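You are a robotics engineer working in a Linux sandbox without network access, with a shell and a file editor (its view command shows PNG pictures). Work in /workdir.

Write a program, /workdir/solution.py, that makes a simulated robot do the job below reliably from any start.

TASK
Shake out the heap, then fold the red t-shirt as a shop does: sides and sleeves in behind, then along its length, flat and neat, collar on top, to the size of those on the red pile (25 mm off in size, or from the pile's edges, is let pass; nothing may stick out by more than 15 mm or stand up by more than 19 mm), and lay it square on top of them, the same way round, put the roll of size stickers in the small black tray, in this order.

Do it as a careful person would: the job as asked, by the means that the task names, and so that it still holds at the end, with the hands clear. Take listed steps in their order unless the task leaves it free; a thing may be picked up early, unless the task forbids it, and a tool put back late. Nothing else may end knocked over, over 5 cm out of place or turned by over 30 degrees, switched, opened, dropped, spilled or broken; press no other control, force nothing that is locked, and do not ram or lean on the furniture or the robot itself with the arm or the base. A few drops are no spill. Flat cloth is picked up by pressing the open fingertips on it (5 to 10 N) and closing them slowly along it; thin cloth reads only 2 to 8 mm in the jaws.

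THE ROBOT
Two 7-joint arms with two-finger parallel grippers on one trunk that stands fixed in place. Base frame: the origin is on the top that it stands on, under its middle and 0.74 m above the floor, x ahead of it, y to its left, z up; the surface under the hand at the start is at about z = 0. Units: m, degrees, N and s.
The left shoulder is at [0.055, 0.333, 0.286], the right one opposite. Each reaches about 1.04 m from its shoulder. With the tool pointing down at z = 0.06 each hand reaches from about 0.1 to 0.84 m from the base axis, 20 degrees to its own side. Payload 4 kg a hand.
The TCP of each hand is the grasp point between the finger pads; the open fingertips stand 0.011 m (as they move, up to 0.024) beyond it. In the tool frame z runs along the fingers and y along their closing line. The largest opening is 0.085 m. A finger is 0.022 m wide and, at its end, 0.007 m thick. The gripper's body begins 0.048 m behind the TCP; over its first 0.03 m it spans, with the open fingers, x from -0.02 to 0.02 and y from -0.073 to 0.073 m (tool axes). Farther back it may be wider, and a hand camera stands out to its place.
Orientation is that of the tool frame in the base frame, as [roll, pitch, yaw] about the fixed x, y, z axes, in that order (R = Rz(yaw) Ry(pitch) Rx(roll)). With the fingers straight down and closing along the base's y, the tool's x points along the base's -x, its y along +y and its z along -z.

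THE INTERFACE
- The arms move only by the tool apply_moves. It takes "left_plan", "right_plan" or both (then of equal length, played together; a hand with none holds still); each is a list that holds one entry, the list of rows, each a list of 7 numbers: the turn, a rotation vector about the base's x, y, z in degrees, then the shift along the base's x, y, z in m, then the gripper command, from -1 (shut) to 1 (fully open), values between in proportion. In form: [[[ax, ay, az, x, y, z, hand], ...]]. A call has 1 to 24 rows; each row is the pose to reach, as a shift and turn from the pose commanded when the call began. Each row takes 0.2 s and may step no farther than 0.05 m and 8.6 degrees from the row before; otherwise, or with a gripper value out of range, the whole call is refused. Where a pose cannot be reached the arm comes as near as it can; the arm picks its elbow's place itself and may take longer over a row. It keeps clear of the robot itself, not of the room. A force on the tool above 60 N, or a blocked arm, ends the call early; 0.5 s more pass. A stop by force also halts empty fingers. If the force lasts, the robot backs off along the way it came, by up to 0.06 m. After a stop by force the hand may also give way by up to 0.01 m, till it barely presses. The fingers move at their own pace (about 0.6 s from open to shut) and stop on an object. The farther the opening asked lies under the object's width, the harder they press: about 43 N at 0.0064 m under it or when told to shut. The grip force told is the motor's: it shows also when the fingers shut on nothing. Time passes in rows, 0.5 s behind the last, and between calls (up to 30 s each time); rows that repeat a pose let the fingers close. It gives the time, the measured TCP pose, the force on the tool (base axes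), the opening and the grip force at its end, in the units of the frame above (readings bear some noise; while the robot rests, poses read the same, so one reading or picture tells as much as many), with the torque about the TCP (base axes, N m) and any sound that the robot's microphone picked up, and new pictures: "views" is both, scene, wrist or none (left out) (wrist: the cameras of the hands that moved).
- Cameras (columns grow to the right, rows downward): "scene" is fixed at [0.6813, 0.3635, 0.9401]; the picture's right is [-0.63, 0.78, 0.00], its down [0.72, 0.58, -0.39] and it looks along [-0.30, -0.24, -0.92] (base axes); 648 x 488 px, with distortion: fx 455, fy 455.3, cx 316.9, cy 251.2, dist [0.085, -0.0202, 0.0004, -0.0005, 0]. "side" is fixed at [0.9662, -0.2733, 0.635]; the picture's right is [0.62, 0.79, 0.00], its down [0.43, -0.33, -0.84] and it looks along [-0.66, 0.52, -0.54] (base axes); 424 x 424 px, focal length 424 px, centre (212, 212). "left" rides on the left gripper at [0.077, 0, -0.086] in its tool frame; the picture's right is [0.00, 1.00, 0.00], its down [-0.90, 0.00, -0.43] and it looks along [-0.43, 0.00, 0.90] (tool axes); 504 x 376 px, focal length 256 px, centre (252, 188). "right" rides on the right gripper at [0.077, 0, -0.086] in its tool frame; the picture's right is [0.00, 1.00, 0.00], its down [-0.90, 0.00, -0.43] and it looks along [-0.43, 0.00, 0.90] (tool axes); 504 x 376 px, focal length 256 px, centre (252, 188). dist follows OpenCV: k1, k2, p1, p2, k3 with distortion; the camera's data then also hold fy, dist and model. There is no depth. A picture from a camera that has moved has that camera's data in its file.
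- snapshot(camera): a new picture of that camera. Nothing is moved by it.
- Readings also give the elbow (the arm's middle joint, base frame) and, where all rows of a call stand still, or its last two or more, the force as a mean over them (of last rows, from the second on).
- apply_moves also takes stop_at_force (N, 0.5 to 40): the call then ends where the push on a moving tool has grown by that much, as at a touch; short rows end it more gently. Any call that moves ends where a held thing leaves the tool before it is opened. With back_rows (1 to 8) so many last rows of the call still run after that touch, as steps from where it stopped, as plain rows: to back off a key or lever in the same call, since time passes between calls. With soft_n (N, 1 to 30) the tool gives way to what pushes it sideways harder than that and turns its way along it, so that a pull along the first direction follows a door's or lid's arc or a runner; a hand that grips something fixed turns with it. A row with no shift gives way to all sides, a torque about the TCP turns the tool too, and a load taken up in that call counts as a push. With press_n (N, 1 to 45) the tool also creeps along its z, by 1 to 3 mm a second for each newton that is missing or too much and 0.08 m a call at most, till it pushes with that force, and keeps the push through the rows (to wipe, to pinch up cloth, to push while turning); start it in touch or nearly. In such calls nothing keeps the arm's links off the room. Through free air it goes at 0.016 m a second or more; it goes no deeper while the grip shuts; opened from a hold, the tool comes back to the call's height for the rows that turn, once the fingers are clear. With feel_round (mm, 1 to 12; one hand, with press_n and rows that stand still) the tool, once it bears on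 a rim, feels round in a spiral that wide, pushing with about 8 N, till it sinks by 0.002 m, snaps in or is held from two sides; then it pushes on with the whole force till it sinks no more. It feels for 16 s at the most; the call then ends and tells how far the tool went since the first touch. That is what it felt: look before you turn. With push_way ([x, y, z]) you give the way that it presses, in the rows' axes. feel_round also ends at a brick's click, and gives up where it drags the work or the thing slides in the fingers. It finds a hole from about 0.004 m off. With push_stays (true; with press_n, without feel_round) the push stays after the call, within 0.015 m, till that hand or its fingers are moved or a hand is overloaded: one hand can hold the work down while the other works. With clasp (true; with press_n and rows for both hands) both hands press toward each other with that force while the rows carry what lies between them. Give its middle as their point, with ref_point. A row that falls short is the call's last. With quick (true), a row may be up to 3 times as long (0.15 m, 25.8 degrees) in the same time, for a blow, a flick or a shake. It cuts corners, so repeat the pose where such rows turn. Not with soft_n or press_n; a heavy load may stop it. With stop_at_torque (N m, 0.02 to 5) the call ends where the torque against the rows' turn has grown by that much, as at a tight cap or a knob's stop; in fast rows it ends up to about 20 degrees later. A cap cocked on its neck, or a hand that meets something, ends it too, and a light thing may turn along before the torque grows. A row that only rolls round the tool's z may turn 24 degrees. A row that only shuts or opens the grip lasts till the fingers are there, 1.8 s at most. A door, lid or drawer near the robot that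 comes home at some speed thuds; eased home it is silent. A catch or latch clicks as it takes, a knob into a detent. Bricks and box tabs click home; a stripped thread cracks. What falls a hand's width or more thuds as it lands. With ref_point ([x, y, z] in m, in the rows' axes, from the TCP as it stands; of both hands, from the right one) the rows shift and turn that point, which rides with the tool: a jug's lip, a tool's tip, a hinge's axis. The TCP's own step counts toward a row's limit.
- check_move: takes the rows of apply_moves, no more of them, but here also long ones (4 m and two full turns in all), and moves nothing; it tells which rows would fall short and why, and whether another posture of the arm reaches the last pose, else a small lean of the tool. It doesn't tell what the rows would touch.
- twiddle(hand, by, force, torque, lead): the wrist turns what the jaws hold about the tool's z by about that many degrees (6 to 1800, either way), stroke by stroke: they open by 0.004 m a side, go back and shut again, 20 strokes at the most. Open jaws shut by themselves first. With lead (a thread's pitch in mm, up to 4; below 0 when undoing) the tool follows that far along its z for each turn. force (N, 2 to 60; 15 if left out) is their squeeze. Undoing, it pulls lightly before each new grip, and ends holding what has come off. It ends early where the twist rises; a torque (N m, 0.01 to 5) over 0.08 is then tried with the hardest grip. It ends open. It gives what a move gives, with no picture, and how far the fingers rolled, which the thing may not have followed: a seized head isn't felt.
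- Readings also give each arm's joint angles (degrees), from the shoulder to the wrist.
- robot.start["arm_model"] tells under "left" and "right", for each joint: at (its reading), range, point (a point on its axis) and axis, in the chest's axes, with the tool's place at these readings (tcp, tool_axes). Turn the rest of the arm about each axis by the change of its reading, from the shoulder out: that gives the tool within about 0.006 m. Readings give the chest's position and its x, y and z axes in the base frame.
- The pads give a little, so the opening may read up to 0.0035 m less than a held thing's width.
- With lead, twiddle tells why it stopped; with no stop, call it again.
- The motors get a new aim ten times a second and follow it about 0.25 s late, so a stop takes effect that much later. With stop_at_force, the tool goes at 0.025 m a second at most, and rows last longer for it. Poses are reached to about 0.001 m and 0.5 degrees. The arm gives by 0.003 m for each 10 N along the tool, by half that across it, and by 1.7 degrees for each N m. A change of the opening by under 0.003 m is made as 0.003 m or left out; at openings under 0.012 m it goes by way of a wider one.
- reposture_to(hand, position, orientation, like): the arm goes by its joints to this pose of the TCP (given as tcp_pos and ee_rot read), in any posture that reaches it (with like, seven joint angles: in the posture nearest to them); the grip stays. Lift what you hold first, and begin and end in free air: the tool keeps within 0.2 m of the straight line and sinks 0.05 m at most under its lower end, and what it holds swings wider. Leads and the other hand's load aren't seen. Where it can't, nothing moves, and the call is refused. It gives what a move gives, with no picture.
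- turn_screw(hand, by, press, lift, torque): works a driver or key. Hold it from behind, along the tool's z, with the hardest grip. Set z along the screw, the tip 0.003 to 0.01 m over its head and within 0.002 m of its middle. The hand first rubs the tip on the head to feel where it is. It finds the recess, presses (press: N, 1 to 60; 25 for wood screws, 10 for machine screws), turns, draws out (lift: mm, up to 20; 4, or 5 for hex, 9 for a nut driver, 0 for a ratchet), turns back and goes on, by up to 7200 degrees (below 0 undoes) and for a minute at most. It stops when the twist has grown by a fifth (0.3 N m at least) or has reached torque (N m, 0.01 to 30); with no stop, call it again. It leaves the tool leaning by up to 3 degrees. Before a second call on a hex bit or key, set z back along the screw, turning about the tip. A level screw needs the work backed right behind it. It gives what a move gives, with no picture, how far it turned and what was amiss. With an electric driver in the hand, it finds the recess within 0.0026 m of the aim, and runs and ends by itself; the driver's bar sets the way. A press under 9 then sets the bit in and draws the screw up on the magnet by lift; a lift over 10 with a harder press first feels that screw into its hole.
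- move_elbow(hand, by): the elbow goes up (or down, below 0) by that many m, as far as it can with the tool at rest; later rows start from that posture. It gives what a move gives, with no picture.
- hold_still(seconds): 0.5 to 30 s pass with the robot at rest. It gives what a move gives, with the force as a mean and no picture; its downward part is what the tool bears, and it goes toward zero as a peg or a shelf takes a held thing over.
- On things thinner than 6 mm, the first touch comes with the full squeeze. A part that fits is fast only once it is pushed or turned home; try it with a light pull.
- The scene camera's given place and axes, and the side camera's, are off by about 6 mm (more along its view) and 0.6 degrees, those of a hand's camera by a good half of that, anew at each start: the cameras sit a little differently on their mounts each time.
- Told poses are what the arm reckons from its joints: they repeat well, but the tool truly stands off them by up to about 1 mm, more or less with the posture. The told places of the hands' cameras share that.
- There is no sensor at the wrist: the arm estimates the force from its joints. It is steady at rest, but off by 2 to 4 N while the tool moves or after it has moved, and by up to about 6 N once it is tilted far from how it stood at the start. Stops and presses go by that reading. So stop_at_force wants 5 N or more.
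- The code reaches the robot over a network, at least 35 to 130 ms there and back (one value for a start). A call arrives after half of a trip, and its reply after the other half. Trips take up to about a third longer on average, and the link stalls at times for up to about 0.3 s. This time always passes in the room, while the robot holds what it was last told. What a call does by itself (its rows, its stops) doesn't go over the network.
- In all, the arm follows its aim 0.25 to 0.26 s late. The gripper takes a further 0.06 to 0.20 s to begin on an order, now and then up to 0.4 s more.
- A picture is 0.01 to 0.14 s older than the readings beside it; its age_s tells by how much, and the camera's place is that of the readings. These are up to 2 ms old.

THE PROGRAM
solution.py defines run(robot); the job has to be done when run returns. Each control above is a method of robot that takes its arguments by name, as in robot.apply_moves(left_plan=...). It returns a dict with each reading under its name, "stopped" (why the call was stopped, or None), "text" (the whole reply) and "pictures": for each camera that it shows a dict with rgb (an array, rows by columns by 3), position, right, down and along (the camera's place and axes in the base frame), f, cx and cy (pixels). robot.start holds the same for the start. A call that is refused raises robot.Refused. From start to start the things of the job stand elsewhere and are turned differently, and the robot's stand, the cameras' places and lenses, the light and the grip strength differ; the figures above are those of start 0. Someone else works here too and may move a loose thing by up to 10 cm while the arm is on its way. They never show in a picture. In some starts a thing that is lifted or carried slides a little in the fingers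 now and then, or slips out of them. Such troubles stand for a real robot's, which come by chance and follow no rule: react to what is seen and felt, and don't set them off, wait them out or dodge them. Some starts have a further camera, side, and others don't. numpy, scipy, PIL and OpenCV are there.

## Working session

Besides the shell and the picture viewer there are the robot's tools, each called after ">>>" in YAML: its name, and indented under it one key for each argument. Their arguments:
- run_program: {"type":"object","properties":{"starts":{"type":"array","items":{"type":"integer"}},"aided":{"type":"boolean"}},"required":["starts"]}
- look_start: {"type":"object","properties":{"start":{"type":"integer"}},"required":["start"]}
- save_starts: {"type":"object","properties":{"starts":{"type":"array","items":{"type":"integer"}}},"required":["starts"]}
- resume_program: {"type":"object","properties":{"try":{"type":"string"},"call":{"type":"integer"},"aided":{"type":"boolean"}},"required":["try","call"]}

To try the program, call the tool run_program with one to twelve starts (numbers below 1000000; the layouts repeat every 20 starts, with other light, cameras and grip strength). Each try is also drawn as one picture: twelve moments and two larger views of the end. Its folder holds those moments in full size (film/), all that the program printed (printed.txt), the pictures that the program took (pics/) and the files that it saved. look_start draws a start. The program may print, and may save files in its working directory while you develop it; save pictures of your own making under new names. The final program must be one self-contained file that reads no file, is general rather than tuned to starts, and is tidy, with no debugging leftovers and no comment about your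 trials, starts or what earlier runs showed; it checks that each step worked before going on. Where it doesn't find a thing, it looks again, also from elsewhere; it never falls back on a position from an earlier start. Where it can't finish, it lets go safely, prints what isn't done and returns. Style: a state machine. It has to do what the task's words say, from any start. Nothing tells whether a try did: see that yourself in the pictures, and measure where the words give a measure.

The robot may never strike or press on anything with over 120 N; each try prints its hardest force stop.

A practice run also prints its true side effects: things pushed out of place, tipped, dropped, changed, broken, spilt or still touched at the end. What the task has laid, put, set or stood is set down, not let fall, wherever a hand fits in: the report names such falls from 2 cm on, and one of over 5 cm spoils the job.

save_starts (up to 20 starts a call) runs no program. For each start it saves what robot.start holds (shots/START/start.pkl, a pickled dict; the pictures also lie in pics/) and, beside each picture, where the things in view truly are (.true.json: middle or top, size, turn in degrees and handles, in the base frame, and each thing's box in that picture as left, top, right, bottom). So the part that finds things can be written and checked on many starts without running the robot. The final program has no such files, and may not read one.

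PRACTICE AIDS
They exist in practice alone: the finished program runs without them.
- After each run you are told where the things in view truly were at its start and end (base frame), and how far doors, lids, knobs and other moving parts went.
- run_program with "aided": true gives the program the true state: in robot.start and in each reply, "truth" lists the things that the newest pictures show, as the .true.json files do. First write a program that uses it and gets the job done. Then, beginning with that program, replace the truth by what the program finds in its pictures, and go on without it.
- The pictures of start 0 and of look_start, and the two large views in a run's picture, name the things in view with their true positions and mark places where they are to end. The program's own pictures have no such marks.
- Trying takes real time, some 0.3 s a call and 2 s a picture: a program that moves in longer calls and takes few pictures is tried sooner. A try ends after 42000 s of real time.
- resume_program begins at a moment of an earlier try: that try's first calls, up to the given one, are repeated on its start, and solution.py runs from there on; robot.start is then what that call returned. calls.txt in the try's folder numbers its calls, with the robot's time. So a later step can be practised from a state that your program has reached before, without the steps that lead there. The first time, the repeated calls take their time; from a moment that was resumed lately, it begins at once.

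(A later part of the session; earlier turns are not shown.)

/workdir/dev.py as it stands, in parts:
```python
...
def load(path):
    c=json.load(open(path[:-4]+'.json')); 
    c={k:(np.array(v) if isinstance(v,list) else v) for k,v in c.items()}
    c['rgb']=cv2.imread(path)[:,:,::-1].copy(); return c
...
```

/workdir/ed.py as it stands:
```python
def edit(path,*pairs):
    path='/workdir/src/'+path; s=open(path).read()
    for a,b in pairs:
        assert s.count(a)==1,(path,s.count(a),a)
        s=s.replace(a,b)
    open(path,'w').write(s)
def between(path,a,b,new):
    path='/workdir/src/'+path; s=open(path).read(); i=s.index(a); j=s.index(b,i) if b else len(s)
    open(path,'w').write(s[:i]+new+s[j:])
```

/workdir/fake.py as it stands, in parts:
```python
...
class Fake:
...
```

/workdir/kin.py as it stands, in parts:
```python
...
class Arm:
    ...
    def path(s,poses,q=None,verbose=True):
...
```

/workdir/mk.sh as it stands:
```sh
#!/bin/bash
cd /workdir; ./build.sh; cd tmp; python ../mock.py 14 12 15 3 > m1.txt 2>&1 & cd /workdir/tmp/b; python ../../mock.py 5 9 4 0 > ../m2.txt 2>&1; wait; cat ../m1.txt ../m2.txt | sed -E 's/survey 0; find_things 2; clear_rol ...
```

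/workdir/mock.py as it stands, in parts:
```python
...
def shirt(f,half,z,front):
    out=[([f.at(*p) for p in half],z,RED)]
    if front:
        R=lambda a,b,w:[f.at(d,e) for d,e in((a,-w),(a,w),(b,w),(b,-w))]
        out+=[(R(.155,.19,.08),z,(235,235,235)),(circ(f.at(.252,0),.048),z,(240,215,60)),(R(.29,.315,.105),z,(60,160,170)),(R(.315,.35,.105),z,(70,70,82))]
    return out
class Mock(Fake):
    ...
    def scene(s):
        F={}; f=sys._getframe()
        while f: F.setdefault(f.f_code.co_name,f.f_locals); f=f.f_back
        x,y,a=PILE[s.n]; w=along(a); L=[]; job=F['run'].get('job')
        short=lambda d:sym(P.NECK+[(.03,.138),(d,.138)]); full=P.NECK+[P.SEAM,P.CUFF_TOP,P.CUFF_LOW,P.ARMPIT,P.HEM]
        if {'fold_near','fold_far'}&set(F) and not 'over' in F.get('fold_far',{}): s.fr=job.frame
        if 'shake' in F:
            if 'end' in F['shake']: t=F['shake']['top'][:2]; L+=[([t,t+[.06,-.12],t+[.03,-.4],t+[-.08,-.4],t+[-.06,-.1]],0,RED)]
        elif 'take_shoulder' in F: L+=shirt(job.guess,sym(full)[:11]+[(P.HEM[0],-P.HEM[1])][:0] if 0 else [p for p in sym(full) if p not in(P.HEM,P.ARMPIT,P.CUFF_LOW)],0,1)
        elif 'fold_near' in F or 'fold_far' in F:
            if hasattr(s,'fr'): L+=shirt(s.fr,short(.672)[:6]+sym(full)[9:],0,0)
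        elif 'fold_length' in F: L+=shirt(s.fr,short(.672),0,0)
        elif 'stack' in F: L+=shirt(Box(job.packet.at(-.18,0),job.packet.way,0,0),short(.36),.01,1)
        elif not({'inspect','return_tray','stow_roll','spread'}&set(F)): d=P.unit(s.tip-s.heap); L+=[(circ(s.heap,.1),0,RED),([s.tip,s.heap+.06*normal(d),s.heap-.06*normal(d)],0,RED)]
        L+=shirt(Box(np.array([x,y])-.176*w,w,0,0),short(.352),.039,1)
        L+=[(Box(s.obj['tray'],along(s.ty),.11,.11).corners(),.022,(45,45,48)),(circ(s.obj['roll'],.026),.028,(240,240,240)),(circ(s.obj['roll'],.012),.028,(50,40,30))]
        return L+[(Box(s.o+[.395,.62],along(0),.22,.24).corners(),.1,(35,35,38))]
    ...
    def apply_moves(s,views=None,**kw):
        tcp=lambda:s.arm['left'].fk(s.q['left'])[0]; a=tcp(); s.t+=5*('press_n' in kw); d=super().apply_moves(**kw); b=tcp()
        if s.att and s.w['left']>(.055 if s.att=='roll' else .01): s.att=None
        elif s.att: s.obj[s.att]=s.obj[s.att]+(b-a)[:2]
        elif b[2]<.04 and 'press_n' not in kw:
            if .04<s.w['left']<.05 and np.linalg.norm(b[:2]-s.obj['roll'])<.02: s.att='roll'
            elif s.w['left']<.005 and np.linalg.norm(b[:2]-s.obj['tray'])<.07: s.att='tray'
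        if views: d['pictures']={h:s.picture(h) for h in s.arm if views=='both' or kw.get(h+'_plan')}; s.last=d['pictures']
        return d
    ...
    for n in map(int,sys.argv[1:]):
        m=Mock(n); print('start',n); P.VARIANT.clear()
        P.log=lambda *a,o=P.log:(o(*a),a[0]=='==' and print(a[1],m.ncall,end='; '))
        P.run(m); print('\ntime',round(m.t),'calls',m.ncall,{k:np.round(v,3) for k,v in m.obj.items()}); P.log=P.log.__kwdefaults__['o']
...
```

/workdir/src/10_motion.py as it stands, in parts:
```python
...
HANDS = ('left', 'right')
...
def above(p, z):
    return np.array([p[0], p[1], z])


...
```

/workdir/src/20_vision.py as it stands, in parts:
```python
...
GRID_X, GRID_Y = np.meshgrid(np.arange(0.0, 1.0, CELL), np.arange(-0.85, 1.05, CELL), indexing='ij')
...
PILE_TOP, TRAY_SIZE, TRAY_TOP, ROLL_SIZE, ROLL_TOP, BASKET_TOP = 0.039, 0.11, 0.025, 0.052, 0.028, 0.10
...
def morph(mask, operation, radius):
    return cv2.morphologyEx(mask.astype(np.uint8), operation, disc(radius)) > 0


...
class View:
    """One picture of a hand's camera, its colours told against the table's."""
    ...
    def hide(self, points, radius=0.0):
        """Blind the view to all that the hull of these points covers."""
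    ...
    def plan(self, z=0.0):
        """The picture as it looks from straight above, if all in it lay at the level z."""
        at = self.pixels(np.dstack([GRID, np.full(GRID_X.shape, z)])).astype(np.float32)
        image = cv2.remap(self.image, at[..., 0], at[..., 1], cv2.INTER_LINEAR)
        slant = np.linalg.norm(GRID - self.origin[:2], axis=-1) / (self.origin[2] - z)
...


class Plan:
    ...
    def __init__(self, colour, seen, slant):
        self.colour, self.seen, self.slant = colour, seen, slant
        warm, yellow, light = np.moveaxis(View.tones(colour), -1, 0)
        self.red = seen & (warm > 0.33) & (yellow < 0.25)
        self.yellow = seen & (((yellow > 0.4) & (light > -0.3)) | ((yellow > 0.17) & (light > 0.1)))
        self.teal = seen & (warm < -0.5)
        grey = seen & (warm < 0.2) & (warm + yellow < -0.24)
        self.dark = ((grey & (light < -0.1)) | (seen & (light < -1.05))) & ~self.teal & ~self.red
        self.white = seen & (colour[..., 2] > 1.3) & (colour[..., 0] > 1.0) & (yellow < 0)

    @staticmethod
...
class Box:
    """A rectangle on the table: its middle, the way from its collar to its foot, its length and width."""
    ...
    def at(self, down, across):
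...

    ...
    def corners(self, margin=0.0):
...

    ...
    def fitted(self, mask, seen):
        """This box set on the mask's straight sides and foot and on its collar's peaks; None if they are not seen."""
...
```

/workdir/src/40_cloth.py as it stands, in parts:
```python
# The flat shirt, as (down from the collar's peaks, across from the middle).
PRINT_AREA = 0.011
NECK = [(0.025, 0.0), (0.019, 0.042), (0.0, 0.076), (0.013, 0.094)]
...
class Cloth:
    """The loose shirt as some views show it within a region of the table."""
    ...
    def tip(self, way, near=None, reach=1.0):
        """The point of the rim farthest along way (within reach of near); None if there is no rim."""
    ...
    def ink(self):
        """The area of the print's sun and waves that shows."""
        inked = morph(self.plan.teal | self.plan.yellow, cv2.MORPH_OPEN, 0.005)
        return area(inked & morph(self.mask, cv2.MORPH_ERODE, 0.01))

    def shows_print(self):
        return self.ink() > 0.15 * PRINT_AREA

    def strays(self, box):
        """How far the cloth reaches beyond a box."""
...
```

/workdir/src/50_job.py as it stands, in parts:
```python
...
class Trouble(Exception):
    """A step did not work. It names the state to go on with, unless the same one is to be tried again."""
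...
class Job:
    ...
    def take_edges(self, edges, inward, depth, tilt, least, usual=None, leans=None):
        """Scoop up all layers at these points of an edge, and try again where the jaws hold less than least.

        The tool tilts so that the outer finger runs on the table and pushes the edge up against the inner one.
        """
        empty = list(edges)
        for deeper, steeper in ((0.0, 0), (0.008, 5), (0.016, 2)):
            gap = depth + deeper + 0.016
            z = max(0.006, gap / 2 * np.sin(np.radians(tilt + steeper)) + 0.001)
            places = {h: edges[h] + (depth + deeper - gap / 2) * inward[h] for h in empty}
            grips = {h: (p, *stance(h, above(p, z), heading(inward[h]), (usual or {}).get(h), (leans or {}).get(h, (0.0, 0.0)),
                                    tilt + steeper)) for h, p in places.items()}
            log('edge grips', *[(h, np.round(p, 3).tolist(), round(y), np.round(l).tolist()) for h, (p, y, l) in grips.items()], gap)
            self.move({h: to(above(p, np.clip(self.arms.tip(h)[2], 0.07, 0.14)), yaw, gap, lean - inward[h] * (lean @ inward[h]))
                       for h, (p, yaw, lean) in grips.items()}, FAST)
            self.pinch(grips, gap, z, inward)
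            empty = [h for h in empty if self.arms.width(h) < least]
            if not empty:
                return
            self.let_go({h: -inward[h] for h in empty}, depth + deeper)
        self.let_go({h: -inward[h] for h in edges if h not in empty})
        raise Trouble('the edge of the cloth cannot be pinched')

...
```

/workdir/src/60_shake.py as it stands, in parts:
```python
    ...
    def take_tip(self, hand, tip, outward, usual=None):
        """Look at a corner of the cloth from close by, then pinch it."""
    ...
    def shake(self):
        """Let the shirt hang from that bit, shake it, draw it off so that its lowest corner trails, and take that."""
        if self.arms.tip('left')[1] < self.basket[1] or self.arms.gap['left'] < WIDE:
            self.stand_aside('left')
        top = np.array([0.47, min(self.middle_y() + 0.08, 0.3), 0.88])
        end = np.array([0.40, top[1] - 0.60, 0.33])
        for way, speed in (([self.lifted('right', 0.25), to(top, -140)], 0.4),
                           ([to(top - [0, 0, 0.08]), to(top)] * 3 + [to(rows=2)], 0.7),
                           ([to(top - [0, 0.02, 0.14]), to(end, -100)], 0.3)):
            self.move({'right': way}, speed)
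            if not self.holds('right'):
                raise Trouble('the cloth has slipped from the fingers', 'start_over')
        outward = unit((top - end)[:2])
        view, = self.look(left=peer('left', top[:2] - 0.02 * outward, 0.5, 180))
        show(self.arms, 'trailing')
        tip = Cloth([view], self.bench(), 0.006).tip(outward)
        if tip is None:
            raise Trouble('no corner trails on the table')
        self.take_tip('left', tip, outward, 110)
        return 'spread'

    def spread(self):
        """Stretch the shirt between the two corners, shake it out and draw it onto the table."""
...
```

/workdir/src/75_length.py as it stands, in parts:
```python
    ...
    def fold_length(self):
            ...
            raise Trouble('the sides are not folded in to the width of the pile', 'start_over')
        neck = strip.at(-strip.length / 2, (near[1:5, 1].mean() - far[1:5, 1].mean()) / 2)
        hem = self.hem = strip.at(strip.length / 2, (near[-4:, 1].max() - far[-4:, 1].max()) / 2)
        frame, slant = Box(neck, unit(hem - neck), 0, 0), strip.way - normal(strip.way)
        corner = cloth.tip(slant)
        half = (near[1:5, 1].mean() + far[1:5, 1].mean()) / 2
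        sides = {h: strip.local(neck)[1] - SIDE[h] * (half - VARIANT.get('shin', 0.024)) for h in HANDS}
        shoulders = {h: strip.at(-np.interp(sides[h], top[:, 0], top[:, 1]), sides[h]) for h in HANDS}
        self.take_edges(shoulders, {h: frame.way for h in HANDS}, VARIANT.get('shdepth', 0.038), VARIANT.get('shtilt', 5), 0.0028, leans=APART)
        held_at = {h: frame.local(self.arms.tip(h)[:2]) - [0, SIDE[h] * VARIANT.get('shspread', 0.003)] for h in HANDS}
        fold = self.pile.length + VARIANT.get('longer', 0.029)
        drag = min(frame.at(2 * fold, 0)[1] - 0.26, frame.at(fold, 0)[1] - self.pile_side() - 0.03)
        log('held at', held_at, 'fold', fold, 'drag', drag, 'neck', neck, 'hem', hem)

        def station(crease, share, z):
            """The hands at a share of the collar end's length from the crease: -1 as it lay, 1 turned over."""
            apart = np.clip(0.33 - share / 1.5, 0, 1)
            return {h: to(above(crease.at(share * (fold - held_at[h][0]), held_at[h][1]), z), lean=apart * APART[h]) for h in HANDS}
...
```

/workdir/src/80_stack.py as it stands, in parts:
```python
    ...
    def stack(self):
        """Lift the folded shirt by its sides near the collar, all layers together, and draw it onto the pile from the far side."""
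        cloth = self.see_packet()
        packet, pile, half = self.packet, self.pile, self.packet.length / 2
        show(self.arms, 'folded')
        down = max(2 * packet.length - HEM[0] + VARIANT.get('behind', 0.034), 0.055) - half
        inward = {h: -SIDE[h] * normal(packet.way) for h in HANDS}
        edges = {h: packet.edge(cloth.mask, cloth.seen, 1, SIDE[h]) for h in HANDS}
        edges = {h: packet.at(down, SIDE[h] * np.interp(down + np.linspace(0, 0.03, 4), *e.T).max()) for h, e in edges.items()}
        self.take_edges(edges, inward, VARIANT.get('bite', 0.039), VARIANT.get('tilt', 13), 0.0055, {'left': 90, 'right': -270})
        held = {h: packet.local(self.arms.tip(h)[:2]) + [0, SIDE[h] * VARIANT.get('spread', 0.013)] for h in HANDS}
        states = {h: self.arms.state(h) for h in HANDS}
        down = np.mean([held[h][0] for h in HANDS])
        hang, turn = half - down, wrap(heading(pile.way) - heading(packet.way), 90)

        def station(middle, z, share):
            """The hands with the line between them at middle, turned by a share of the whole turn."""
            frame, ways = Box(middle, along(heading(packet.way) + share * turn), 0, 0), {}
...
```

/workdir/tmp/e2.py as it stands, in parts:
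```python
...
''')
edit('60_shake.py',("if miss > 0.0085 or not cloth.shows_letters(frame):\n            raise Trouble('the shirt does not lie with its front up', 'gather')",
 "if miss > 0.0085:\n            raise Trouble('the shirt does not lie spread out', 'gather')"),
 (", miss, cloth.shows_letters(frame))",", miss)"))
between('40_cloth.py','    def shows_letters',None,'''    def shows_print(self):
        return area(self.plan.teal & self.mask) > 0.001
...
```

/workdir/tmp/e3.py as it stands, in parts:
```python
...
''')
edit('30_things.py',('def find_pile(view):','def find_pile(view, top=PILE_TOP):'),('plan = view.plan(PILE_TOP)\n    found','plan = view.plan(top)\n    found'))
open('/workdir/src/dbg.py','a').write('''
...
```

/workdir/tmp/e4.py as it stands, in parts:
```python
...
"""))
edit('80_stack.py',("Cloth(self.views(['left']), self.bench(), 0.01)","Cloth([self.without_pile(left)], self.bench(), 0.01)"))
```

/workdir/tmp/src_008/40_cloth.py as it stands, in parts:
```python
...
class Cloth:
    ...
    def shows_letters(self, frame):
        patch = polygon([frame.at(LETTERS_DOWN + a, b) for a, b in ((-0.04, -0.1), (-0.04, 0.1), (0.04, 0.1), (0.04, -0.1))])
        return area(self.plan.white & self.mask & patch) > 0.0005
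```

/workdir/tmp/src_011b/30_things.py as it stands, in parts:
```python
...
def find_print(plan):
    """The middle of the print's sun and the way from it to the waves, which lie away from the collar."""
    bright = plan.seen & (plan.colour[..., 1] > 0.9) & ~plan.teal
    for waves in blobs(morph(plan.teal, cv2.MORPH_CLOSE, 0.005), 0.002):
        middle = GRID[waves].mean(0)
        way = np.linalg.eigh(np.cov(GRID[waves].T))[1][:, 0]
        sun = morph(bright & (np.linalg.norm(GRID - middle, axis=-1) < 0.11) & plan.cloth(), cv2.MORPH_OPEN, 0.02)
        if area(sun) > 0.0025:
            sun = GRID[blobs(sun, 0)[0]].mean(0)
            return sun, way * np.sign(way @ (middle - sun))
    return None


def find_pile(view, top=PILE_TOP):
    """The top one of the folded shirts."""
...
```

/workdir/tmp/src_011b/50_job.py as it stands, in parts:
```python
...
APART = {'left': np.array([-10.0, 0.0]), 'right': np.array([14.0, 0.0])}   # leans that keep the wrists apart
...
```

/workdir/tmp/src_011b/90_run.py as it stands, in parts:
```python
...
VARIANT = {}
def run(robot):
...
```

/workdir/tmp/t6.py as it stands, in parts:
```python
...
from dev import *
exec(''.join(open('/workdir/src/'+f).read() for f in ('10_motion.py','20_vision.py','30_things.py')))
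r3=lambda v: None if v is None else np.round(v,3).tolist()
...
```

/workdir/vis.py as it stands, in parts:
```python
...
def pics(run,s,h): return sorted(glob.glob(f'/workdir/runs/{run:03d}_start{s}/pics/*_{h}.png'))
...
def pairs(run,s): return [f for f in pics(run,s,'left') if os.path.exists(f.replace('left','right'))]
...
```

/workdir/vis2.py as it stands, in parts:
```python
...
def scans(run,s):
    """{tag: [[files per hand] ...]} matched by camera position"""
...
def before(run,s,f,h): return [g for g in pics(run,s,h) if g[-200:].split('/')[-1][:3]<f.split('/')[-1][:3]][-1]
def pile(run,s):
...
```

```bash
cd /workdir && python3 - <<'E'
from ed import *
edit('40_cloth.py',("PRINT_AREA = 0.011","PRINT_AREA = 0.012"),("0.15 * PRINT_AREA","0.1 * PRINT_AREA"))
edit('60_shake.py',("""        self.take_tip('left', tip, outward, 110)
""","""        self.take_tip('left', tip, outward, 110)
        if np.linalg.norm(self.arms.tip('left') - self.arms.tip('right')) < 0.57:
            raise Trouble('the shirt does not hang from a corner', 'start_over')
"""))
s=open('mock.py').read()
s=s.replace("job.guess","job.frame").replace("elif 'stack' in F: L+=shirt(Box(job.packet.at(-.18,0),job.packet.way,0,0),short(.36),.01,1)","elif 'stack' in F: L+=shirt(Box(job.packet.at(-.176,0),job.packet.way,0,0),short(.352),.01,1)")
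s=s.replace("{'inspect','return_tray','stow_roll','spread'}","{'inspect','return_tray','stow_roll','spread','check_roll'}").replace("elif 'fold_length' in F:","elif 'fold_length' in F or 'draw_back' in F:").replace("circ(f.at(.252,0),.048)","circ(f.at(.25,0),.05)").replace("R(.29,.315,.105)","R(.29,.32,.105)").replace("R(.315,.35,.105)","R(.32,.35,.105)")
open('mock.py','w').write(s)
E
echo '{}' > variants.json; cat fake.py | cut -c1-200 | head -70; time ./mk.sh
```

```text
"""Kinematics-only stand-in for the robot: checks row limits and reach offline."""
import numpy as np, pickle, json, glob
from kin import *
class Refused(Exception): pass
class Fake:
    Refused=Refused
    def __init__(s,n,truth=None):
        s.S=pickle.load(open(f'/workdir/shots/{n}/start.pkl','rb')); s.arm={h:Arm(h,s.S) for h in('left','right')}
        s.q={h:a.at.copy() for h,a in s.arm.items()}; s.w={h:0.085 for h in s.q}; s.t=0
        s.truth=list({t['name']:t for f in glob.glob(f'/workdir/shots/{n}/pics/*.true.json') for t in json.load(open(f))['things']}.values()); s.hook=truth
        s.start=dict(s.S,truth=s.truth); s.ncall=0; s.mind=9
    def rep(s):
        d=dict(s.S,truth=s.truth,clock=s.t,text='',stopped=None); s.ncall+=1
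        for h,a in s.arm.items():
            x,R,P,_=a.fk(s.q[h]); d[h+'_tcp_pos']=np.round(x,4).tolist(); d[h+'_ee_rot']=Rot.from_matrix(R).as_euler('xyz',degrees=True).tolist()
            d[h+'_joint angles']=np.round(np.degrees(s.q[h]),1).tolist(); d[h+'_grip_width']=s.w[h]
        if s.hook: s.hook(s,d)
        return d
    def gap(s):
        C=[];D=[]
        for h,a in s.arm.items():
            x,R,P,_=a.fk(s.q[h]); K=[P[0]*[1,1,0],P[1],P[3],P[5],x-R[:,2]*0.1]; w=0.03+0.3*s.w[h]
            C.append(np.vstack([np.linspace(K[i],K[i+1],12) for i in range(4)]+[x+np.array([[.08,.03,-.1],[.08,-.03,-.1],[0,w,-.06],[0,-w,-.06],[0,0,0]])@R.T]))
            D.append(np.r_[[.047]*48,.022,.022,.02,.02,.02])
        G=np.linalg.norm(C[0][:,None]-C[1][None],axis=2)-D[0][:,None]-D[1]
        return (round(G.min(),3),*map(int,np.unravel_index(G.argmin(),G.shape)))
    def apply_moves(s,left_plan=None,right_plan=None,quick=False,**kw):
        P={h:p[0] for h,p in(('left',left_plan),('right',right_plan)) if p}; k=3 if quick else 1
        O={h:s.arm[h].fk(s.q[h])[:2] for h in P}; n=len(next(iter(P.values()))); assert n<=24
        worst={h:(0,0) for h in P}; g=(9,)
        for i in range(n):
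            for h,p in P.items():
                r=np.array(p[i]); r0=np.array(p[i-1]) if i else np.zeros(7)
                assert np.linalg.norm(r[3:6]-r0[3:6])<=0.05*k+1e-9 and abs(r[6])<=1+1e-9,(h,i,r,r0)
                assert np.degrees((Rot.from_rotvec(np.radians(r[:3]))*Rot.from_rotvec(np.radians(r0[:3])).inv()).magnitude())<=8.6*k
                s.q[h],e,a=s.arm[h].ik(O[h][0]+r[3:6],Rot.from_rotvec(np.radians(r[:3])).as_matrix()@O[h][1],s.q[h],it=12,up=0.0)
                worst[h]=max(worst[h],(e,a)); s.w[h]=max(0.0052,(r[6]+1)*0.0425)
            g=min(g,s.gap())
        for h in P:
            if worst[h][0]>0.002 or worst[h][1]>1: print('call',s.ncall+1,h,'short',np.round(worst[h],3),np.round(np.degrees(s.q[h])),np.round(s.arm[h].fk(s.q[h])[0],2))
        if g[0]<0.03: print('call',s.ncall+1,'close',*g,end='; ')
        s.t+=0.2*n+0.6; return s.rep()
    def reposture_to(s,hand,position,orientation,like=None):
        s.q[hand],e,a=s.arm[hand].ik(np.array(position),Rot.from_euler('xyz',orientation,degrees=True).as_matrix(),np.radians(like),up=0); s.t+=3
        if e>0.002: print('reposture short',e)
        return s.rep()
    def snapshot(s,camera): return s.rep()
    def hold_still(s,seconds): s.t+=seconds; return s.rep()

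start 14 clear_tray 10; gather 15; shake 24; spread 32; take_shoulder 37; turn_over 43; fold_near 48; fold_far 57; fold_length 77; call 80 close 0.005 33 35; call 81 close 0.004 34 35; call 82 close 0.006 34 35; call 83 close 0.006 34 35; call 86 close 0.029 16 35; call 87 close 0.015 17 35; stack 87; call 88 close 0.016 18 35; call 90 close 0.018 19 35; call 91 close 0.005 16 35; call 92 close 0.01 16 35; call 93 close 0.014 15 35; call 94 close 0.002 16 35; call 96 close 0.008 17 35; call 97 close 0.014 15 35; call 98 close 0.016 15 35; call 99 close 0.01 16 37; call 100 close 0.005 17 35; call 101 close 0.008 16 35; call 102 close 0.013 15 35; call 103 close 0.016 15 35; call 104 close 0.005 16 35; Setback in stack: the edge of the cloth cannot be pinched. stack 104; call 105 close -0.005 18 35; call 107 close 0.005 19 35; call 108 close -0.016 16 35; call 109 close -0.012 15 35; call 110 close -0.008 15 35; call 111 close -0.02 16 35; call 112 close 0.017 17 35; call 113 close -0.01 15 37; call 114 close -0.009 15 35; call 115 close -0.005 15 35; call 116 close -0.012 15 38; call 117 close -0.014 17 35; call 118 close -0.012 16 35; call 119 close -0.01 15 35; call 120 close -0.004 15 35; call 121 close -0.017 16 35; Setback in stack: the edge of the cloth cannot be pinched. stack 121; call 122 close -0.024 18 35; call 124 close 0.0 18 35; call 125 close -0.025 16 35; call 126 close -0.023 15 35; call 127 close -0.017 15 35; call 128 close -0.03 16 35; call 129 close 0.011 17 35; call 130 close -0.02 15 37; call 131 close -0.019 15 35; call 132 close -0.016 14 35; call 133 close -0.023 15 38; call 134 close -0.022 17 35; call 135 close -0.021 16 35; call 136 close -0.02 15 35; call 137 close -0.014 15 35; call 138 close -0.026 16 35; Setback in stack: the edge of the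 cloth cannot be pinched. give_up 138; call 139 close -0.026 16 35; call 140 close -0.009 16 35; call 141 close 0.025 15 35; return_tray 143; leave 150; Not done: the shirt does not lie folded on the pile; the roll of stickers is not in the tray.  time 372 calls 151  
start 12 clear_tray 10; gather 15; shake 24; spread 32; take_shoulder 37; turn_over 43; fold_near 48; fold_far 57; fold_length 77; call 80 close 0.023 33 35; call 81 close 0.024 33 35; call 82 close 0.025 33 35; call 83 close 0.026 33 35; call 86 close 0.029 16 35; call 87 close 0.016 17 35; stack 87; call 88 close 0.016 18 35; Setback in stack: the folded shirt is not neat or not of the right size. start_over 89; gather 93; shake 102; spread 111; take_shoulder 116; turn_over 122; fold_near 127; fold_far 136; fold_length 156; call 159 close 0.023 33 35; call 160 close 0.024 33 35; call 161 close 0.025 33 35; call 162 close 0.026 33 35; call 165 close 0.029 16 35; call 166 close 0.016 17 35; stack 166; call 167 close 0.017 18 35; Setback in stack: the folded shirt is not neat or not of the right size. give_up 168; return_tray 173; leave 182; Not done: the shirt does not lie folded on the pile; the roll of stickers is not in the tray.  time 450 calls 183  
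start 15 clear_tray 10; gather 15; shake 24; spread 32; take_shoulder 37; turn_over 43; fold_near 48; fold_far 57; fold_length 70; call 80 close 0.018 17 35; stack 80; call 81 close 0.015 20 35; Setback in stack: the folded shirt is not neat or not of the right size. start_over 82; gather 86; shake 95; spread 103; take_shoulder 108; turn_over 114; fold_near 119; fold_far 128; fold_length 140; call 150 close 0.018 17 35; stack 150; call 151 close 0.015 20 35; Setback in stack: the folded shirt is not neat or not of the right size. give_up 152; return_tray 157; leave 166; Not done: the shirt does not lie folded on the pile; the roll of stickers is not in the tray.  time 409 calls 167  
start 3 clear_tray 10; gather 15; shake 24; spread 32; take_shoulder 37; turn_over 43; fold_near 48; fold_far 57; fold_length 71; stack 80; Setback in stack: the folded shirt is not neat or not of the right size. start_over 82; gather 86; shake 95; spread 103; take_shoulder 108; turn_over 114; fold_near 119; fold_far 128; fold_length 141; call 151 close 0.027 18 35; stack 151; call 152 close 0.016 28 35; Setback in stack: the folded shirt is not neat or not of the right size. give_up 153; return_tray 158; leave 166; Not done: the shirt does not lie folded on the pile; the roll of stickers is not in the tray.  time 411 calls 167  
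start 5 clear_tray 10; gather 15; shake 24; spread 32; take_shoulder 37; turn_over 42; fold_near 47; fold_far 56; fold_length 68; call 77 close 0.029 17 35; stack 77; call 78 close 0.028 46 49; call 80 close 0.002 19 35; call 81 close -0.03 16 35; call 82 close -0.023 16 35; call 83 close -0.016 15 35; call 84 close -0.03 16 35; call 85 close 0.019 18 34; call 86 close -0.017 16 35; call 87 close -0.017 15 35; call 88 close -0.012 15 35; call 89 close -0.021 16 35; call 90 close -0.021 17 35; call 91 close -0.028 16 35; call 92 close -0.02 16 35; call 93 close -0.015 15 35; call 94 close -0.029 16 35; Setback in stack: the edge of the cloth cannot be pinched. stack 94; call 95 close -0.027 18 35; call 97 close 0.003 19 35; call 98 close -0.028 16 35; call 99 close -0.021 16 35; call 100 close -0.016 15 35; call 101 close -0.028 16 35; call 102 close 0.02 18 34; call 103 close -0.016 15 35; call 104 close -0.016 15 35; call 105 close -0.011 15 35; call 106 close -0.019 16 35; call 107 close -0.02 17 35; call 108 close -0.026 16 35; call 109 close -0.019 15 35; call 110 close -0.014 15 35; call 111 close -0.027 16 35; Setback in stack: the edge of the cloth cannot be pinched. stack 111; call 112 close -0.025 18 35; call 114 close 0.005 19 35; call 115 close -0.026 16 35; call 116 close -0.019 16 35; call 117 close -0.014 15 35; call 118 close -0.027 16 35; call 119 close 0.022 18 34; call 120 close -0.015 15 35; call 121 close -0.015 15 35; call 122 close -0.009 15 35; call 123 close -0.017 15 35; call 124 close -0.018 17 35; call 125 close -0.025 16 35; call 126 close -0.018 15 35; call 127 close -0.013 15 35; call 128 close -0.026 16 35; Setback in stack: the edge of the cloth cannot be pinched. give_up 128; call 129 close -0.026 16 35; call 130 close -0.003 16 35; return_tray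 133; leave 140; Not done: the shirt does not lie folded on the pile; the roll of stickers is not in the tray.  time 344 calls 141  
start 9 clear_tray 10; gather 15; shake 24; spread 32; take_shoulder 37; turn_over 43; fold_near 48; fold_far 57; fold_length 70; call 79 close 0.025 16 35; call 80 close 0.011 18 35; stack 80; call 81 close 0.008 19 35; call 83 close -0.005 19 35; call 84 close -0.044 16 35; call 85 close -0.036 15 35; call 86 close -0.03 15 35; call 87 close -0.047 16 35; call 88 close 0.007 18 34; call 89 close -0.039 15 35; call 90 close -0.038 15 35; call 91 close -0.03 15 35; call 92 close -0.041 15 35; call 93 close -0.035 17 35; call 94 close -0.04 16 35; call 95 close -0.034 15 35; call 96 close -0.027 15 35; call 97 close -0.045 16 35; Setback in stack: the edge of the cloth cannot be pinched. stack 97; call 98 close -0.044 18 35; call 100 close -0.003 19 35; call 101 close -0.041 16 35; call 102 close -0.034 15 35; call 103 close -0.028 15 35; call 104 close -0.045 16 35; call 105 close 0.009 17 34; call 106 close -0.037 15 35; call 107 close -0.036 15 35; call 108 close -0.028 15 35; call 109 close -0.039 15 35; call 110 close -0.032 17 35; call 111 close -0.037 16 35; call 112 close -0.032 15 35; call 113 close -0.025 15 35; call 114 close -0.042 16 35; Setback in stack: the edge of the cloth cannot be pinched. stack 114; call 115 close -0.041 18 35; call 117 close -0.001 19 35; call 118 close -0.038 16 35; call 119 close -0.032 15 35; call 120 close -0.027 15 35; call 121 close -0.042 16 35; call 122 close 0.011 17 34; call 123 close -0.035 15 35; call 124 close -0.034 15 35; call 125 close -0.027 14 35; call 126 close -0.037 15 35; call 127 close -0.03 17 35; call 128 close -0.035 16 35; call 129 close -0.031 15 35; call 130 close -0.024 15 35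; call 131 close -0.04 16 35; Setback in stack: the edge of the cloth cannot be pinched. give_up 131; call 132 close -0.04 16 35; call 133 close -0.015 16 35; call 134 close 0.007 16 35; return_tray 136; leave 144; Not done: the shirt does not lie folded on the pile; the roll of stickers is not in the tray.  time 356 calls 145  
start 4 clear_tray 11; gather 16; shake 25; spread 33; take_shoulder 38; turn_over 44; fold_near 49; fold_far 58; fold_length 78; call 81 close -0.012 34 35; call 82 close -0.012 34 35; call 83 close -0.012 34 35; call 84 close -0.013 34 35; call 87 close 0.029 16 35; call 88 close 0.016 17 35; stack 88; call 89 close 0.017 18 35; call 91 close 0.011 19 35; call 92 close -0.006 16 35; call 93 close -0.001 15 35; call 94 close 0.003 15 35; call 95 close -0.009 16 35; call 96 close 0.023 17 35; call 97 close -0.001 17 35; call 98 close 0.003 15 35; call 99 close 0.006 15 35; call 100 close -0.001 15 38; call 101 close -0.005 17 35; call 102 close -0.002 16 35; call 103 close 0.001 15 35; call 104 close 0.006 15 35; call 105 close -0.006 16 35; Setback in stack: the edge of the cloth cannot be pinched. stack 105; call 106 close -0.015 18 35; call 108 close 0.005 19 35; call 109 close -0.016 16 35; call 110 close -0.012 15 35; call 111 close -0.008 15 35; call 112 close -0.02 16 35; call 113 close 0.016 17 35; call 114 close -0.011 16 35; call 115 close -0.008 15 35; call 116 close -0.004 14 35; call 117 close -0.012 15 38; call 118 close -0.014 17 35; call 119 close -0.012 16 35; call 120 close -0.01 15 35; call 121 close -0.004 15 35; call 122 close -0.016 16 35; Setback in stack: the edge of the cloth cannot be pinched. stack 122; call 123 close -0.024 18 35; call 125 close 0.005 18 35; call 126 close -0.018 16 35; call 127 close -0.015 15 35; call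 128 close -0.01 15 35; call 129 close -0.022 16 35; call 130 close 0.015 17 35; call 131 close -0.013 15 37; call 132 close -0.011 15 35; call 133 close -0.008 14 35; call 134 close -0.015 15 38; call 135 close -0.015 17 35; call 136 close -0.014 16 35; call 137 close -0.013 15 35; call 138 close -0.007 15 35; call 139 close -0.019 16 35; Setback in stack: the edge of the cloth cannot be pinched. give_up 139; call 140 close -0.019 16 35; call 141 close -0.002 16 35; call 142 close 0.028 15 35; return_tray 144; leave 152; Not done: the shirt does not lie folded on the pile; the roll of stickers is not in the tray.  time 375 calls 153  
start 0 clear_tray 10; gather 15; shake 24; spread 32; take_shoulder 37; turn_over 43; fold_near 48; fold_far 57; fold_length 71; stack 80; Setback in stack: the folded shirt is not neat or not of the right size. start_over 82; gather 86; shake 95; spread 103; take_shoulder 108; turn_over 114; fold_near 119; fold_far 128; fold_length 141; call 151 close 0.027 18 35; stack 151; call 152 close 0.017 28 35; Setback in stack: the folded shirt is not neat or not of the right size. give_up 153; return_tray 158; leave 166; Not done: the shirt does not lie folded on the pile; the roll of stickers is not in the tray.  time 411 calls 167  
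real	1m8.468s
user	2m13.468s
sys	0m1.651s
```

```bash
cd /workdir && python3 - <<'E'
from ed import *
edit('80_stack.py',("0.0055, {'left': 90, 'right': -270})","0.0055, {'left': 90, 'right': -270}, {'right': (0.0, 8.0)})"))
s=open('fake.py').read()
s=s.replace("max(0.0052,","max(0.006,").replace("if g[0]<0.03: print('call',s.ncall+1,'close',*g,end='; ')","s.worst=min(getattr(s,'worst',(9,)),g)")
open('fake.py','w').write(s)
s=open('mock.py').read()
s=s.replace("(o(*a),a[0]=='==' and print(a[1],m.ncall,end='; '))","(o(*a),a[0]=='==' and (getattr(m,'worst',(9,))[0]<0.02 and print(m.worst,end=''),setattr(m,'worst',(9,)),print(' '+a[1][:3]+a[1][-2:],end='')))").replace("P.VARIANT.clear()","P.VARIANT.clear(); P.DEFAULT={'late':0}; P.LOG=open(f'/workdir/tmp/mock{n}.log','w')")
open('mock.py','w').write(s)
E
./mk.sh; grep -A3 '^packet' tmp/mock0.log | cut -c1-200; grep -A1 '^strip' tmp/mock{4,14}.log | grep 'edge grips'
```

```text
start 14  surey fings clell cleay gater shake sprad taker turer folar folar folth(np.float64(0.004), 34, 35) stack(np.float64(0.016), 18, 35) insct retay stoll chell leaveDone.  time 281 calls 117  
start 12  surey fings clell cleay gater shake sprad taker turer folar folar folth(np.float64(0.016), 17, 35) stackSetback in stack: the folded shirt is not neat or not of the right size. (np.float64(0.016), 18, 35) givup retay leaveNot done: the shirt does not lie folded on the pile; the roll of stickers is not in the tray.  time 248 calls 104  
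start 15  surey fings clell cleay gater shake sprad taker turer folar folar folth(np.float64(0.018), 17, 35) stackSetback in stack: the folded shirt is not neat or not of the right size. (np.float64(0.015), 20, 35) givup retay leaveNot done: the shirt does not lie folded on the pile; the roll of stickers is not in the tray.  time 231 calls 97  
start 3  surey fings clell cleay gater shake sprad taker turer folar folar folth stackSetback in stack: the folded shirt is not neat or not of the right size.  givup retay leaveNot done: the shirt does not lie folded on the pile; the roll of stickers is not in the tray.  time 229 calls 96  
start 5  surey fings clell cleay gater shake sprad taker turer folar folar folth stack(np.float64(0.015), 16, 35) insct retay stoll chell leaveDone.  time 254 calls 107  
start 9  surey fings clell cleay gater shake sprad taker turer folar folar folth(np.float64(0.011), 18, 35) stack(np.float64(0.001), 16, 35) insct retay stoll chell leaveDone.  time 270 calls 112  
start 4  surey fings clell cleay gater shake sprad taker turer folar folar folth(np.float64(-0.013), 34, 35) stack(np.float64(0.017), 18, 35) insct retay stoll chell leaveDone.  time 284 calls 119  
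start 0  surey fings clell cleay gater shake sprad taker turer folar folar folth stackSetback in stack: the folded shirt is not neat or not of the right size.  givup retay leaveNot done: the shirt does not lie folded on the pile; the roll of stickers is not in the tray.  time 229 calls 96  
packet [0.394, 0.128] -92.412 0.348 0.28 sun [0.069, -0.0] -92.473 stray 0.121 ink 0.014
   edge 0 [0.155, 0.167, 0.173, 0.16, 0.156, 0.16, 0.163] [0.176, 0.174, 0.173, 0.174, 0.173, 0.174, 0.173, 0.174, 0.177]
   edge 1 [0.12, 0.14, 0.141, 0.14, 0.14, 0.139, 0.14, 0.141, 0.141] [0.119, 0.141, 0.14, 0.139, 0.138, 0.14, 0.139, 0.141, 0.14]
TROUBLE the folded shirt is not neat or not of the right size
tmp/mock4.log-edge grips ('left', [0.465, -0.269], 180, [12.0, 5.0]) ('right', [0.235, -0.269], -180, [-13.0, 5.0]) 0.054
tmp/mock14.log-edge grips ('left', [0.466, -0.259], 180, [9.0, 5.0]) ('right', [0.235, -0.258], -180, [-13.0, 5.0]) 0.054
```

```bash
cd /workdir && python3 - <<'E'
from ed import *
edit('75_length.py',("""        self.take_edges(shoulders, {h: frame.way for h in HANDS}, VARIANT.get('shdepth', 0.038), VARIANT.get('shtilt', 5), 0.0028, leans=APART)
""","""        tilt = np.clip(100 * (neck[1] + 0.26), 0, VARIANT.get('shtilt', 5))   # far to the right, a tilt would bring the wrists together
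        self.take_edges(shoulders, {h: frame.way for h in HANDS}, VARIANT.get('shdepth', 0.038), tilt, 0.0028, leans=APART)
"""))
E
python3 - <<'E'
from vis2 import *
for s in (0,1,3,6,9,11,12,14,15,18):
    S=scans(11,s); f=before(11,s,S['packet','left'][0],'left'); b=pile(11,s); v=View(load(f),0.085); v.hide([above(c_,z) for c_ in b.corners(0.008) for z in (0,PILE_TOP)])
    c=Cloth([v],(GRID_X>0.125)&(GRID_Y<b.middle[1]+0.9),0.01); fo=find_print(c.plan); p=Box(fo[0]-0.075*fo[1],fo[1],0.35,0.28).fitted(c.mask,c.seen)
    print(s,round(c.strays(p),3),round(p.length,3),round(p.width,3),round(c.ink(),4),end=' | ')
E
cd tmp && python3 - <<'E'
import sys; sys.path.insert(0,'..')
import mock, solution as P, numpy as np, cv2
o=P.Cloth.strays
def st(self,box):
    cv2.imwrite('a.png',np.hstack([np.clip(self.plan.colour*120,0,255).astype(np.uint8)[::-1,::-1,::-1],np.dstack([self.mask*255]*3).astype(np.uint8)[::-1,::-1]])); sys.exit()
P.Cloth.strays=st; P.run(mock.Mock(0))
E
```

```text
0 0.003 0.339 0.301 0.0126 | 1 0.005 0.334 0.286 0.0124 | 3 0.003 0.344 0.291 0.0131 | 6 0.019 0.34 0.288 0.0132 | 9 0.008 0.336 0.281 0.0126 | 11 0.003 0.341 0.291 0.0074 | 12 0.01 0.339 0.288 0.0126 | 14 0.007 0.351 0.282 0.0059 | 15 0.006 0.337 0.28 0.0121 | 18 0.01 0.335 0.288 0.0124 | 
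```

View /workdir/tmp/a.png

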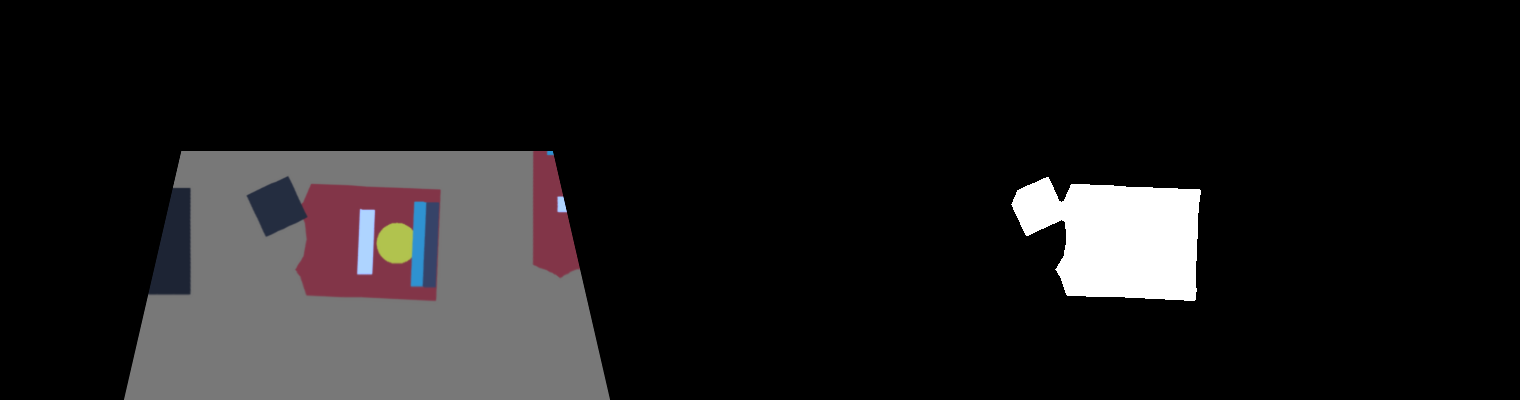

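```bash
cd /workdir && sed -i "s/s.w\['left'\]<.005 and/s.w['left']<.007 and/" mock.py && python3 - <<'E'
from ed import *
edit('40_cloth.py',("morph(self.plan.teal | self.plan.yellow, cv2.MORPH_OPEN, 0.005)","morph(self.plan.teal | self.plan.bright, cv2.MORPH_OPEN, 0.0075)"))
edit('20_vision.py',("        self.white = seen & (colour[..., 2] > 1.3) & (colour[..., 0] > 1.0) & (yellow < 0)\n","        self.bright = seen & (colour[..., 1] > 0.8) & ~self.teal & ~self.red\n"))
edit('30_things.py',("    bright = plan.seen & (plan.colour[..., 1] > 0.9) & ~plan.teal\n",""),("morph(bright &","morph(plan.bright &"))
E
sed -i 's/plan.white/plan.bright/' vis.py; grep -n '\.white' src/*.py; python3 - <<'E'
from vis2 import *
def hid(f,b):
    v=View(load(f),0.085); v.hide([above(c_,z) for c_ in b.corners(0.008) for z in (0,PILE_TOP)]); return v
for s in (0,1,3,4,5,6,9,11,12,14,15,18):
    S=scans(11,s); b=pile(11,s); R=(GRID_X>0.125)&(GRID_Y<b.middle[1]+0.85); o=[s]
    if ('stack','right') in S:
        v=View(load(before(11,s,S['stack','right'][0],'right')),0.085); o+=['stack',Cloth([v],GRID_X>0.125,0.059).ink(),find_pile(v,0.059).length]
        c=Cloth([hid(before(11,s,S['packet','left'][0],'left'),b)],R,0.01); o+=['packet',c.ink(),find_print(c.plan) is not None]
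    F=[f for f in pics(11,s,'right') if not os.path.exists(f.replace('right','left'))]; o+=['diag',Cloth([hid(F[1],b)],R).ink()]
    F=[f for f in pics(11,s,'left') if not os.path.exists(f.replace('left','right')) and int(f[-12:-9])>60]; o+=['back',Cloth([hid(F[0],b)],R).ink()]
    P=pairs(11,s); p=find_pile(View(load(P[2].replace('left','right')),0.085)); o+=['pile',p.length-b.length,np.linalg.norm(p.middle-b.middle),find_print(View(load(P[1].replace('left','right')),0.085).plan(PILE_TOP)) is not None]
    print(*[round(x,4) if isinstance(x,float) else x for x in o])
E
```

```text
0 stack 0.0194 0.3413 packet 0.0209 True diag 0.016 back 0.0 pile 0.0003 0.001 True
1 stack 0.021 0.3354 packet 0.0202 True diag 0.0143 back 0.0 pile 0.001 0.0005 True
3 stack 0.0188 0.3364 packet 0.0221 True diag 0.0168 back 0.0 pile -0.0008 0.0003 True
4 diag 0.0122 back 0.0 pile 0.0004 0.0013 True
5 diag 0.0165 back 0.0 pile -0.0009 0.0007 True
6 stack 0.0202 0.3431 packet 0.0218 True diag 0.0149 back 0.0 pile 0.0022 0.0003 True
9 stack 0.0198 0.3506 packet 0.0209 True diag 0.0192 back 0.0 pile 0.0002 0.0005 True
11 stack 0.0204 0.3447 packet 0.0222 True diag 0.0089 back 0.0 pile -0.0004 0.0008 True
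12 stack 0.0195 0.3434 packet 0.0209 True diag 0.0142 back 0.0 pile -0.0006 0.0004 True
14 stack 0.0198 0.3492 packet 0.0226 True diag 0.014 back 0.0 pile -0.0004 0.001 True
15 stack 0.0093 0.3452 packet 0.0192 True diag 0.0128 back 0.0 pile 0.0016 0.0005 True
18 stack 0.0189 0.3382 packet 0.0208 True diag 0.016 back 0.0 pile -0.0008 0.0006 True
```

```bash
cd /workdir && sed -i 's/PRINT_AREA = 0.012/PRINT_AREA = 0.02/; s/0.1 \* PRINT_AREA/0.15 * PRINT_AREA/' src/40_cloth.py && cat > variants.json <<'E'
{"2":{"lobe":1,"stop":"near","late":280},"7":{"lobe":2,"stop":"near","late":280},"17":{"other":1,"stop":"near","late":280},"19":{"again":1,"stop":"near","late":280},
 "10":{"slip":0.15,"late":200},
 "4":{"late":200},"5":{"late":200},"15":{"late":200,"narrow":0.008},"6":{"late":200,"taper":0.016,"longer":0.035},"13":{"late":200,"narrow":0.008,"taper":0.004,"spread":0.017},"16":{"late":200,"fromhem":0.016,"corner":0.03,"shspread":0.007},"18":{"late":200,"taut":0.028,"behind":0.028,"longer":0.035}}
E
cp variants.json tmp/variants_012.json; sed -i "s/P.DEFAULT={'late':0}/P.DEFAULT={'late':0}; P.VARIANTS=P.VARIANTS if n in (2,7,17,19,10) else {}/" mock.py; sed -i 's/^OFF={/OFF={10:(0,0),17:(0,.1),19:(0,.1),2:(0,.1),/; s/^PILE={/PILE={10:(.486,-.401,0),17:(.536,-.311,-3),19:(.536,-.311,-3),2:(.536,-.311,-3),/' mock.py; ./mk.sh | sed 's/np.float64//g'; cd tmp; for n in 10 17 19 2; do python3 ../mock.py $n 2>&1 | tr '\n' ' ' | sed 's/np.float64//g; s/{.roll.*//'; echo; done
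```

```text
start 14  surey fings clell cleay gater shake sprad taker turer folar folar folth((0.014), 17, 35) stack((0.014), 18, 35) insct retay stoll chell leaveDone.  time 278 calls 115  
start 12  surey fings clell cleay gater shake sprad taker turer folar folar folth((0.013), 17, 35) stack((0.013), 18, 35) insct retay stoll chell leaveDone.  time 282 calls 116  
start 15  surey fings clell cleay gater shake sprad taker turer folar folar folth((0.013), 17, 35) stack((0.013), 18, 35) insct retay stoll chell leaveDone.  time 265 calls 109  
start 3  surey fings clell cleay gater shake sprad taker turer folar folar folth stack insct retay stoll chell leaveDone.  time 265 calls 109  
start 5  surey fings clell cleay gater shake sprad taker turer folar folar folth((0.017), 17, 35) stack((-0.032), 16, 35) insct retay stoll chell leaveDone.  time 256 calls 106  
start 9  surey fings clell cleay gater shake sprad taker turer folar folar folth((0.015), 18, 35) stack((-0.003), 16, 35) insct retay stoll chell leaveDone.  time 265 calls 109  
start 4  surey fings clell cleay gater shake sprad taker turer folar folar folth((0.014), 17, 35) stack((0.015), 18, 35) insct retay stoll chell leaveDone.  time 281 calls 116  
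start 0  surey fings clell cleay gater shake sprad taker turer folar folar folth stack insct retay stoll chell leaveDone.  time 266 calls 109  
start 10  surey fings clell cleay gater shake sprad taker turer folar folar folthSetback in fold_length: the collar end has slipped from the fingers.  drack folth stack insct retay stoll chell leaveDone.  time 303 calls 126 
start 17  surey fings clell cleay gater shake sprad takerSetback in take_shoulder: the shirt was lifted by its other sleeve.  gater shake sprad taker turer folarNot done: the shirt does not lie folded on the pile; the roll of stickers is not in the tray; the tray is not back in its place.  time 168 calls 71 
start 19  surey fings clell cleay gater shake sprad taker turerSetback in turn_over: test.  staer gater shake sprad taker turer folarNot done: the shirt does not lie folded on the pile; the roll of stickers is not in the tray; the tray is not back in its place.  time 193 calls 80 
start 2  surey fings clell cleay gater shake sprad taker turer folarNot done: the shirt does not lie folded on the pile; the roll of stickers is not in the tray; the tray is not back in its place.  time 113 calls 49 
```

```bash
cd /workdir/tmp && python3 - <<'E'
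import sys; sys.path.insert(0,'..')
import mock, fake, solution as P, numpy as np
P.VARIANTS={}; P.DEFAULT={'late':0}; P.LOG=open('m5.log','w')
o=fake.Fake.apply_moves
def am(s,**k):
    s.worst=(9,); d=o(s,**k)
    if s.worst[0]<0.01: print(s.ncall,s.worst,np.round(d['left_tcp_pos'],2),np.round(d['right_tcp_pos'],2),np.round(d['left_joint angles']))
    return d
fake.Fake.apply_moves=am; P.run(mock.Mock(5))
E
sed -n '/== stack/,/== insp/p' m5.log | grep 'edge grips\|^packet' | cut -c1-200; grep -h 'edge grips' ../runs/00[678]_start5/log.txt | tail -2
```

```text
80 (np.float64(0.006), 19, 35) [0.51 0.32 0.16] [0.25 0.32 0.16] [ 8. 28.  9. 99. -5. 54. 94.]
81 (np.float64(-0.032), 16, 35) [0.51 0.32 0.08] [0.25 0.32 0.08] [ 6. 44.  8. 89. -6. 61. 95.]
82 (np.float64(-0.024), 16, 35) [0.51 0.32 0.03] [0.25 0.32 0.03] [ 6. 48.  8. 90. -7. 55. 95.]
83 (np.float64(-0.018), 15, 35) [0.49 0.32 0.03] [0.27 0.32 0.03] [ 6. 46.  7. 96. -6. 51. 95.]
84 (np.float64(-0.004), 16, 35) [0.5  0.03 0.34] [0.26 0.03 0.34] [ 32.  41.   4.  43.  -9. 107.  60.]
Done.
packet [0.378, 0.201] -90.334 0.347 0.279 sun [0.07, 0.0] -90.0 stray 0.003 ink 0.021
edge grips ('left', [0.508, 0.318], 90, [-13.0, 0.0]) ('right', [0.251, 0.32], -265, [12.0, 9.0]) 0.055
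edge grips ('right', [0.267, -0.008], -181, [14.0, 11.0]) 0.062
edge grips ('left', [0.522, 0.232], 90, [-18.0, 0.0]) ('right', [0.232, 0.234], -265, [18.0, 1.0]) 0.046
```

```bash
cd /workdir && python3 - <<'E'
from ed import *
edit('80_stack.py',("""        self.take_edges(edges, inward, VARIANT.get('bite', 0.039), VARIANT.get('tilt', 13), 0.0055,""","""        tilt = np.interp(edges['right'][1], [0.24, 0.32], [13, 6])   # far to the left, the right wrist would meet the left arm
        self.take_edges(edges, inward, VARIANT.get('bite', 0.039), tilt, 0.0055,"""))
E
./build.sh; cd tmp; for n in 5 9; do python3 ../mock.py $n 2>&1 | tr '\n' ' ' | sed 's/np.float64//g; s/{.roll.*//'; echo; done; cd ..; cp -r src tmp/src_012
```

```text
start 5  surey fings clell cleay gater shake sprad taker turer folar folar folth((0.017), 17, 35) stack((-0.014), 17, 35) insct retay stoll chell leaveDone.  time 253 calls 105 
start 9  surey fings clell cleay gater shake sprad taker turer folar folar folth((0.015), 18, 35) stack((0.002), 16, 35) insct retay stoll chell leaveDone.  time 265 calls 109 
```

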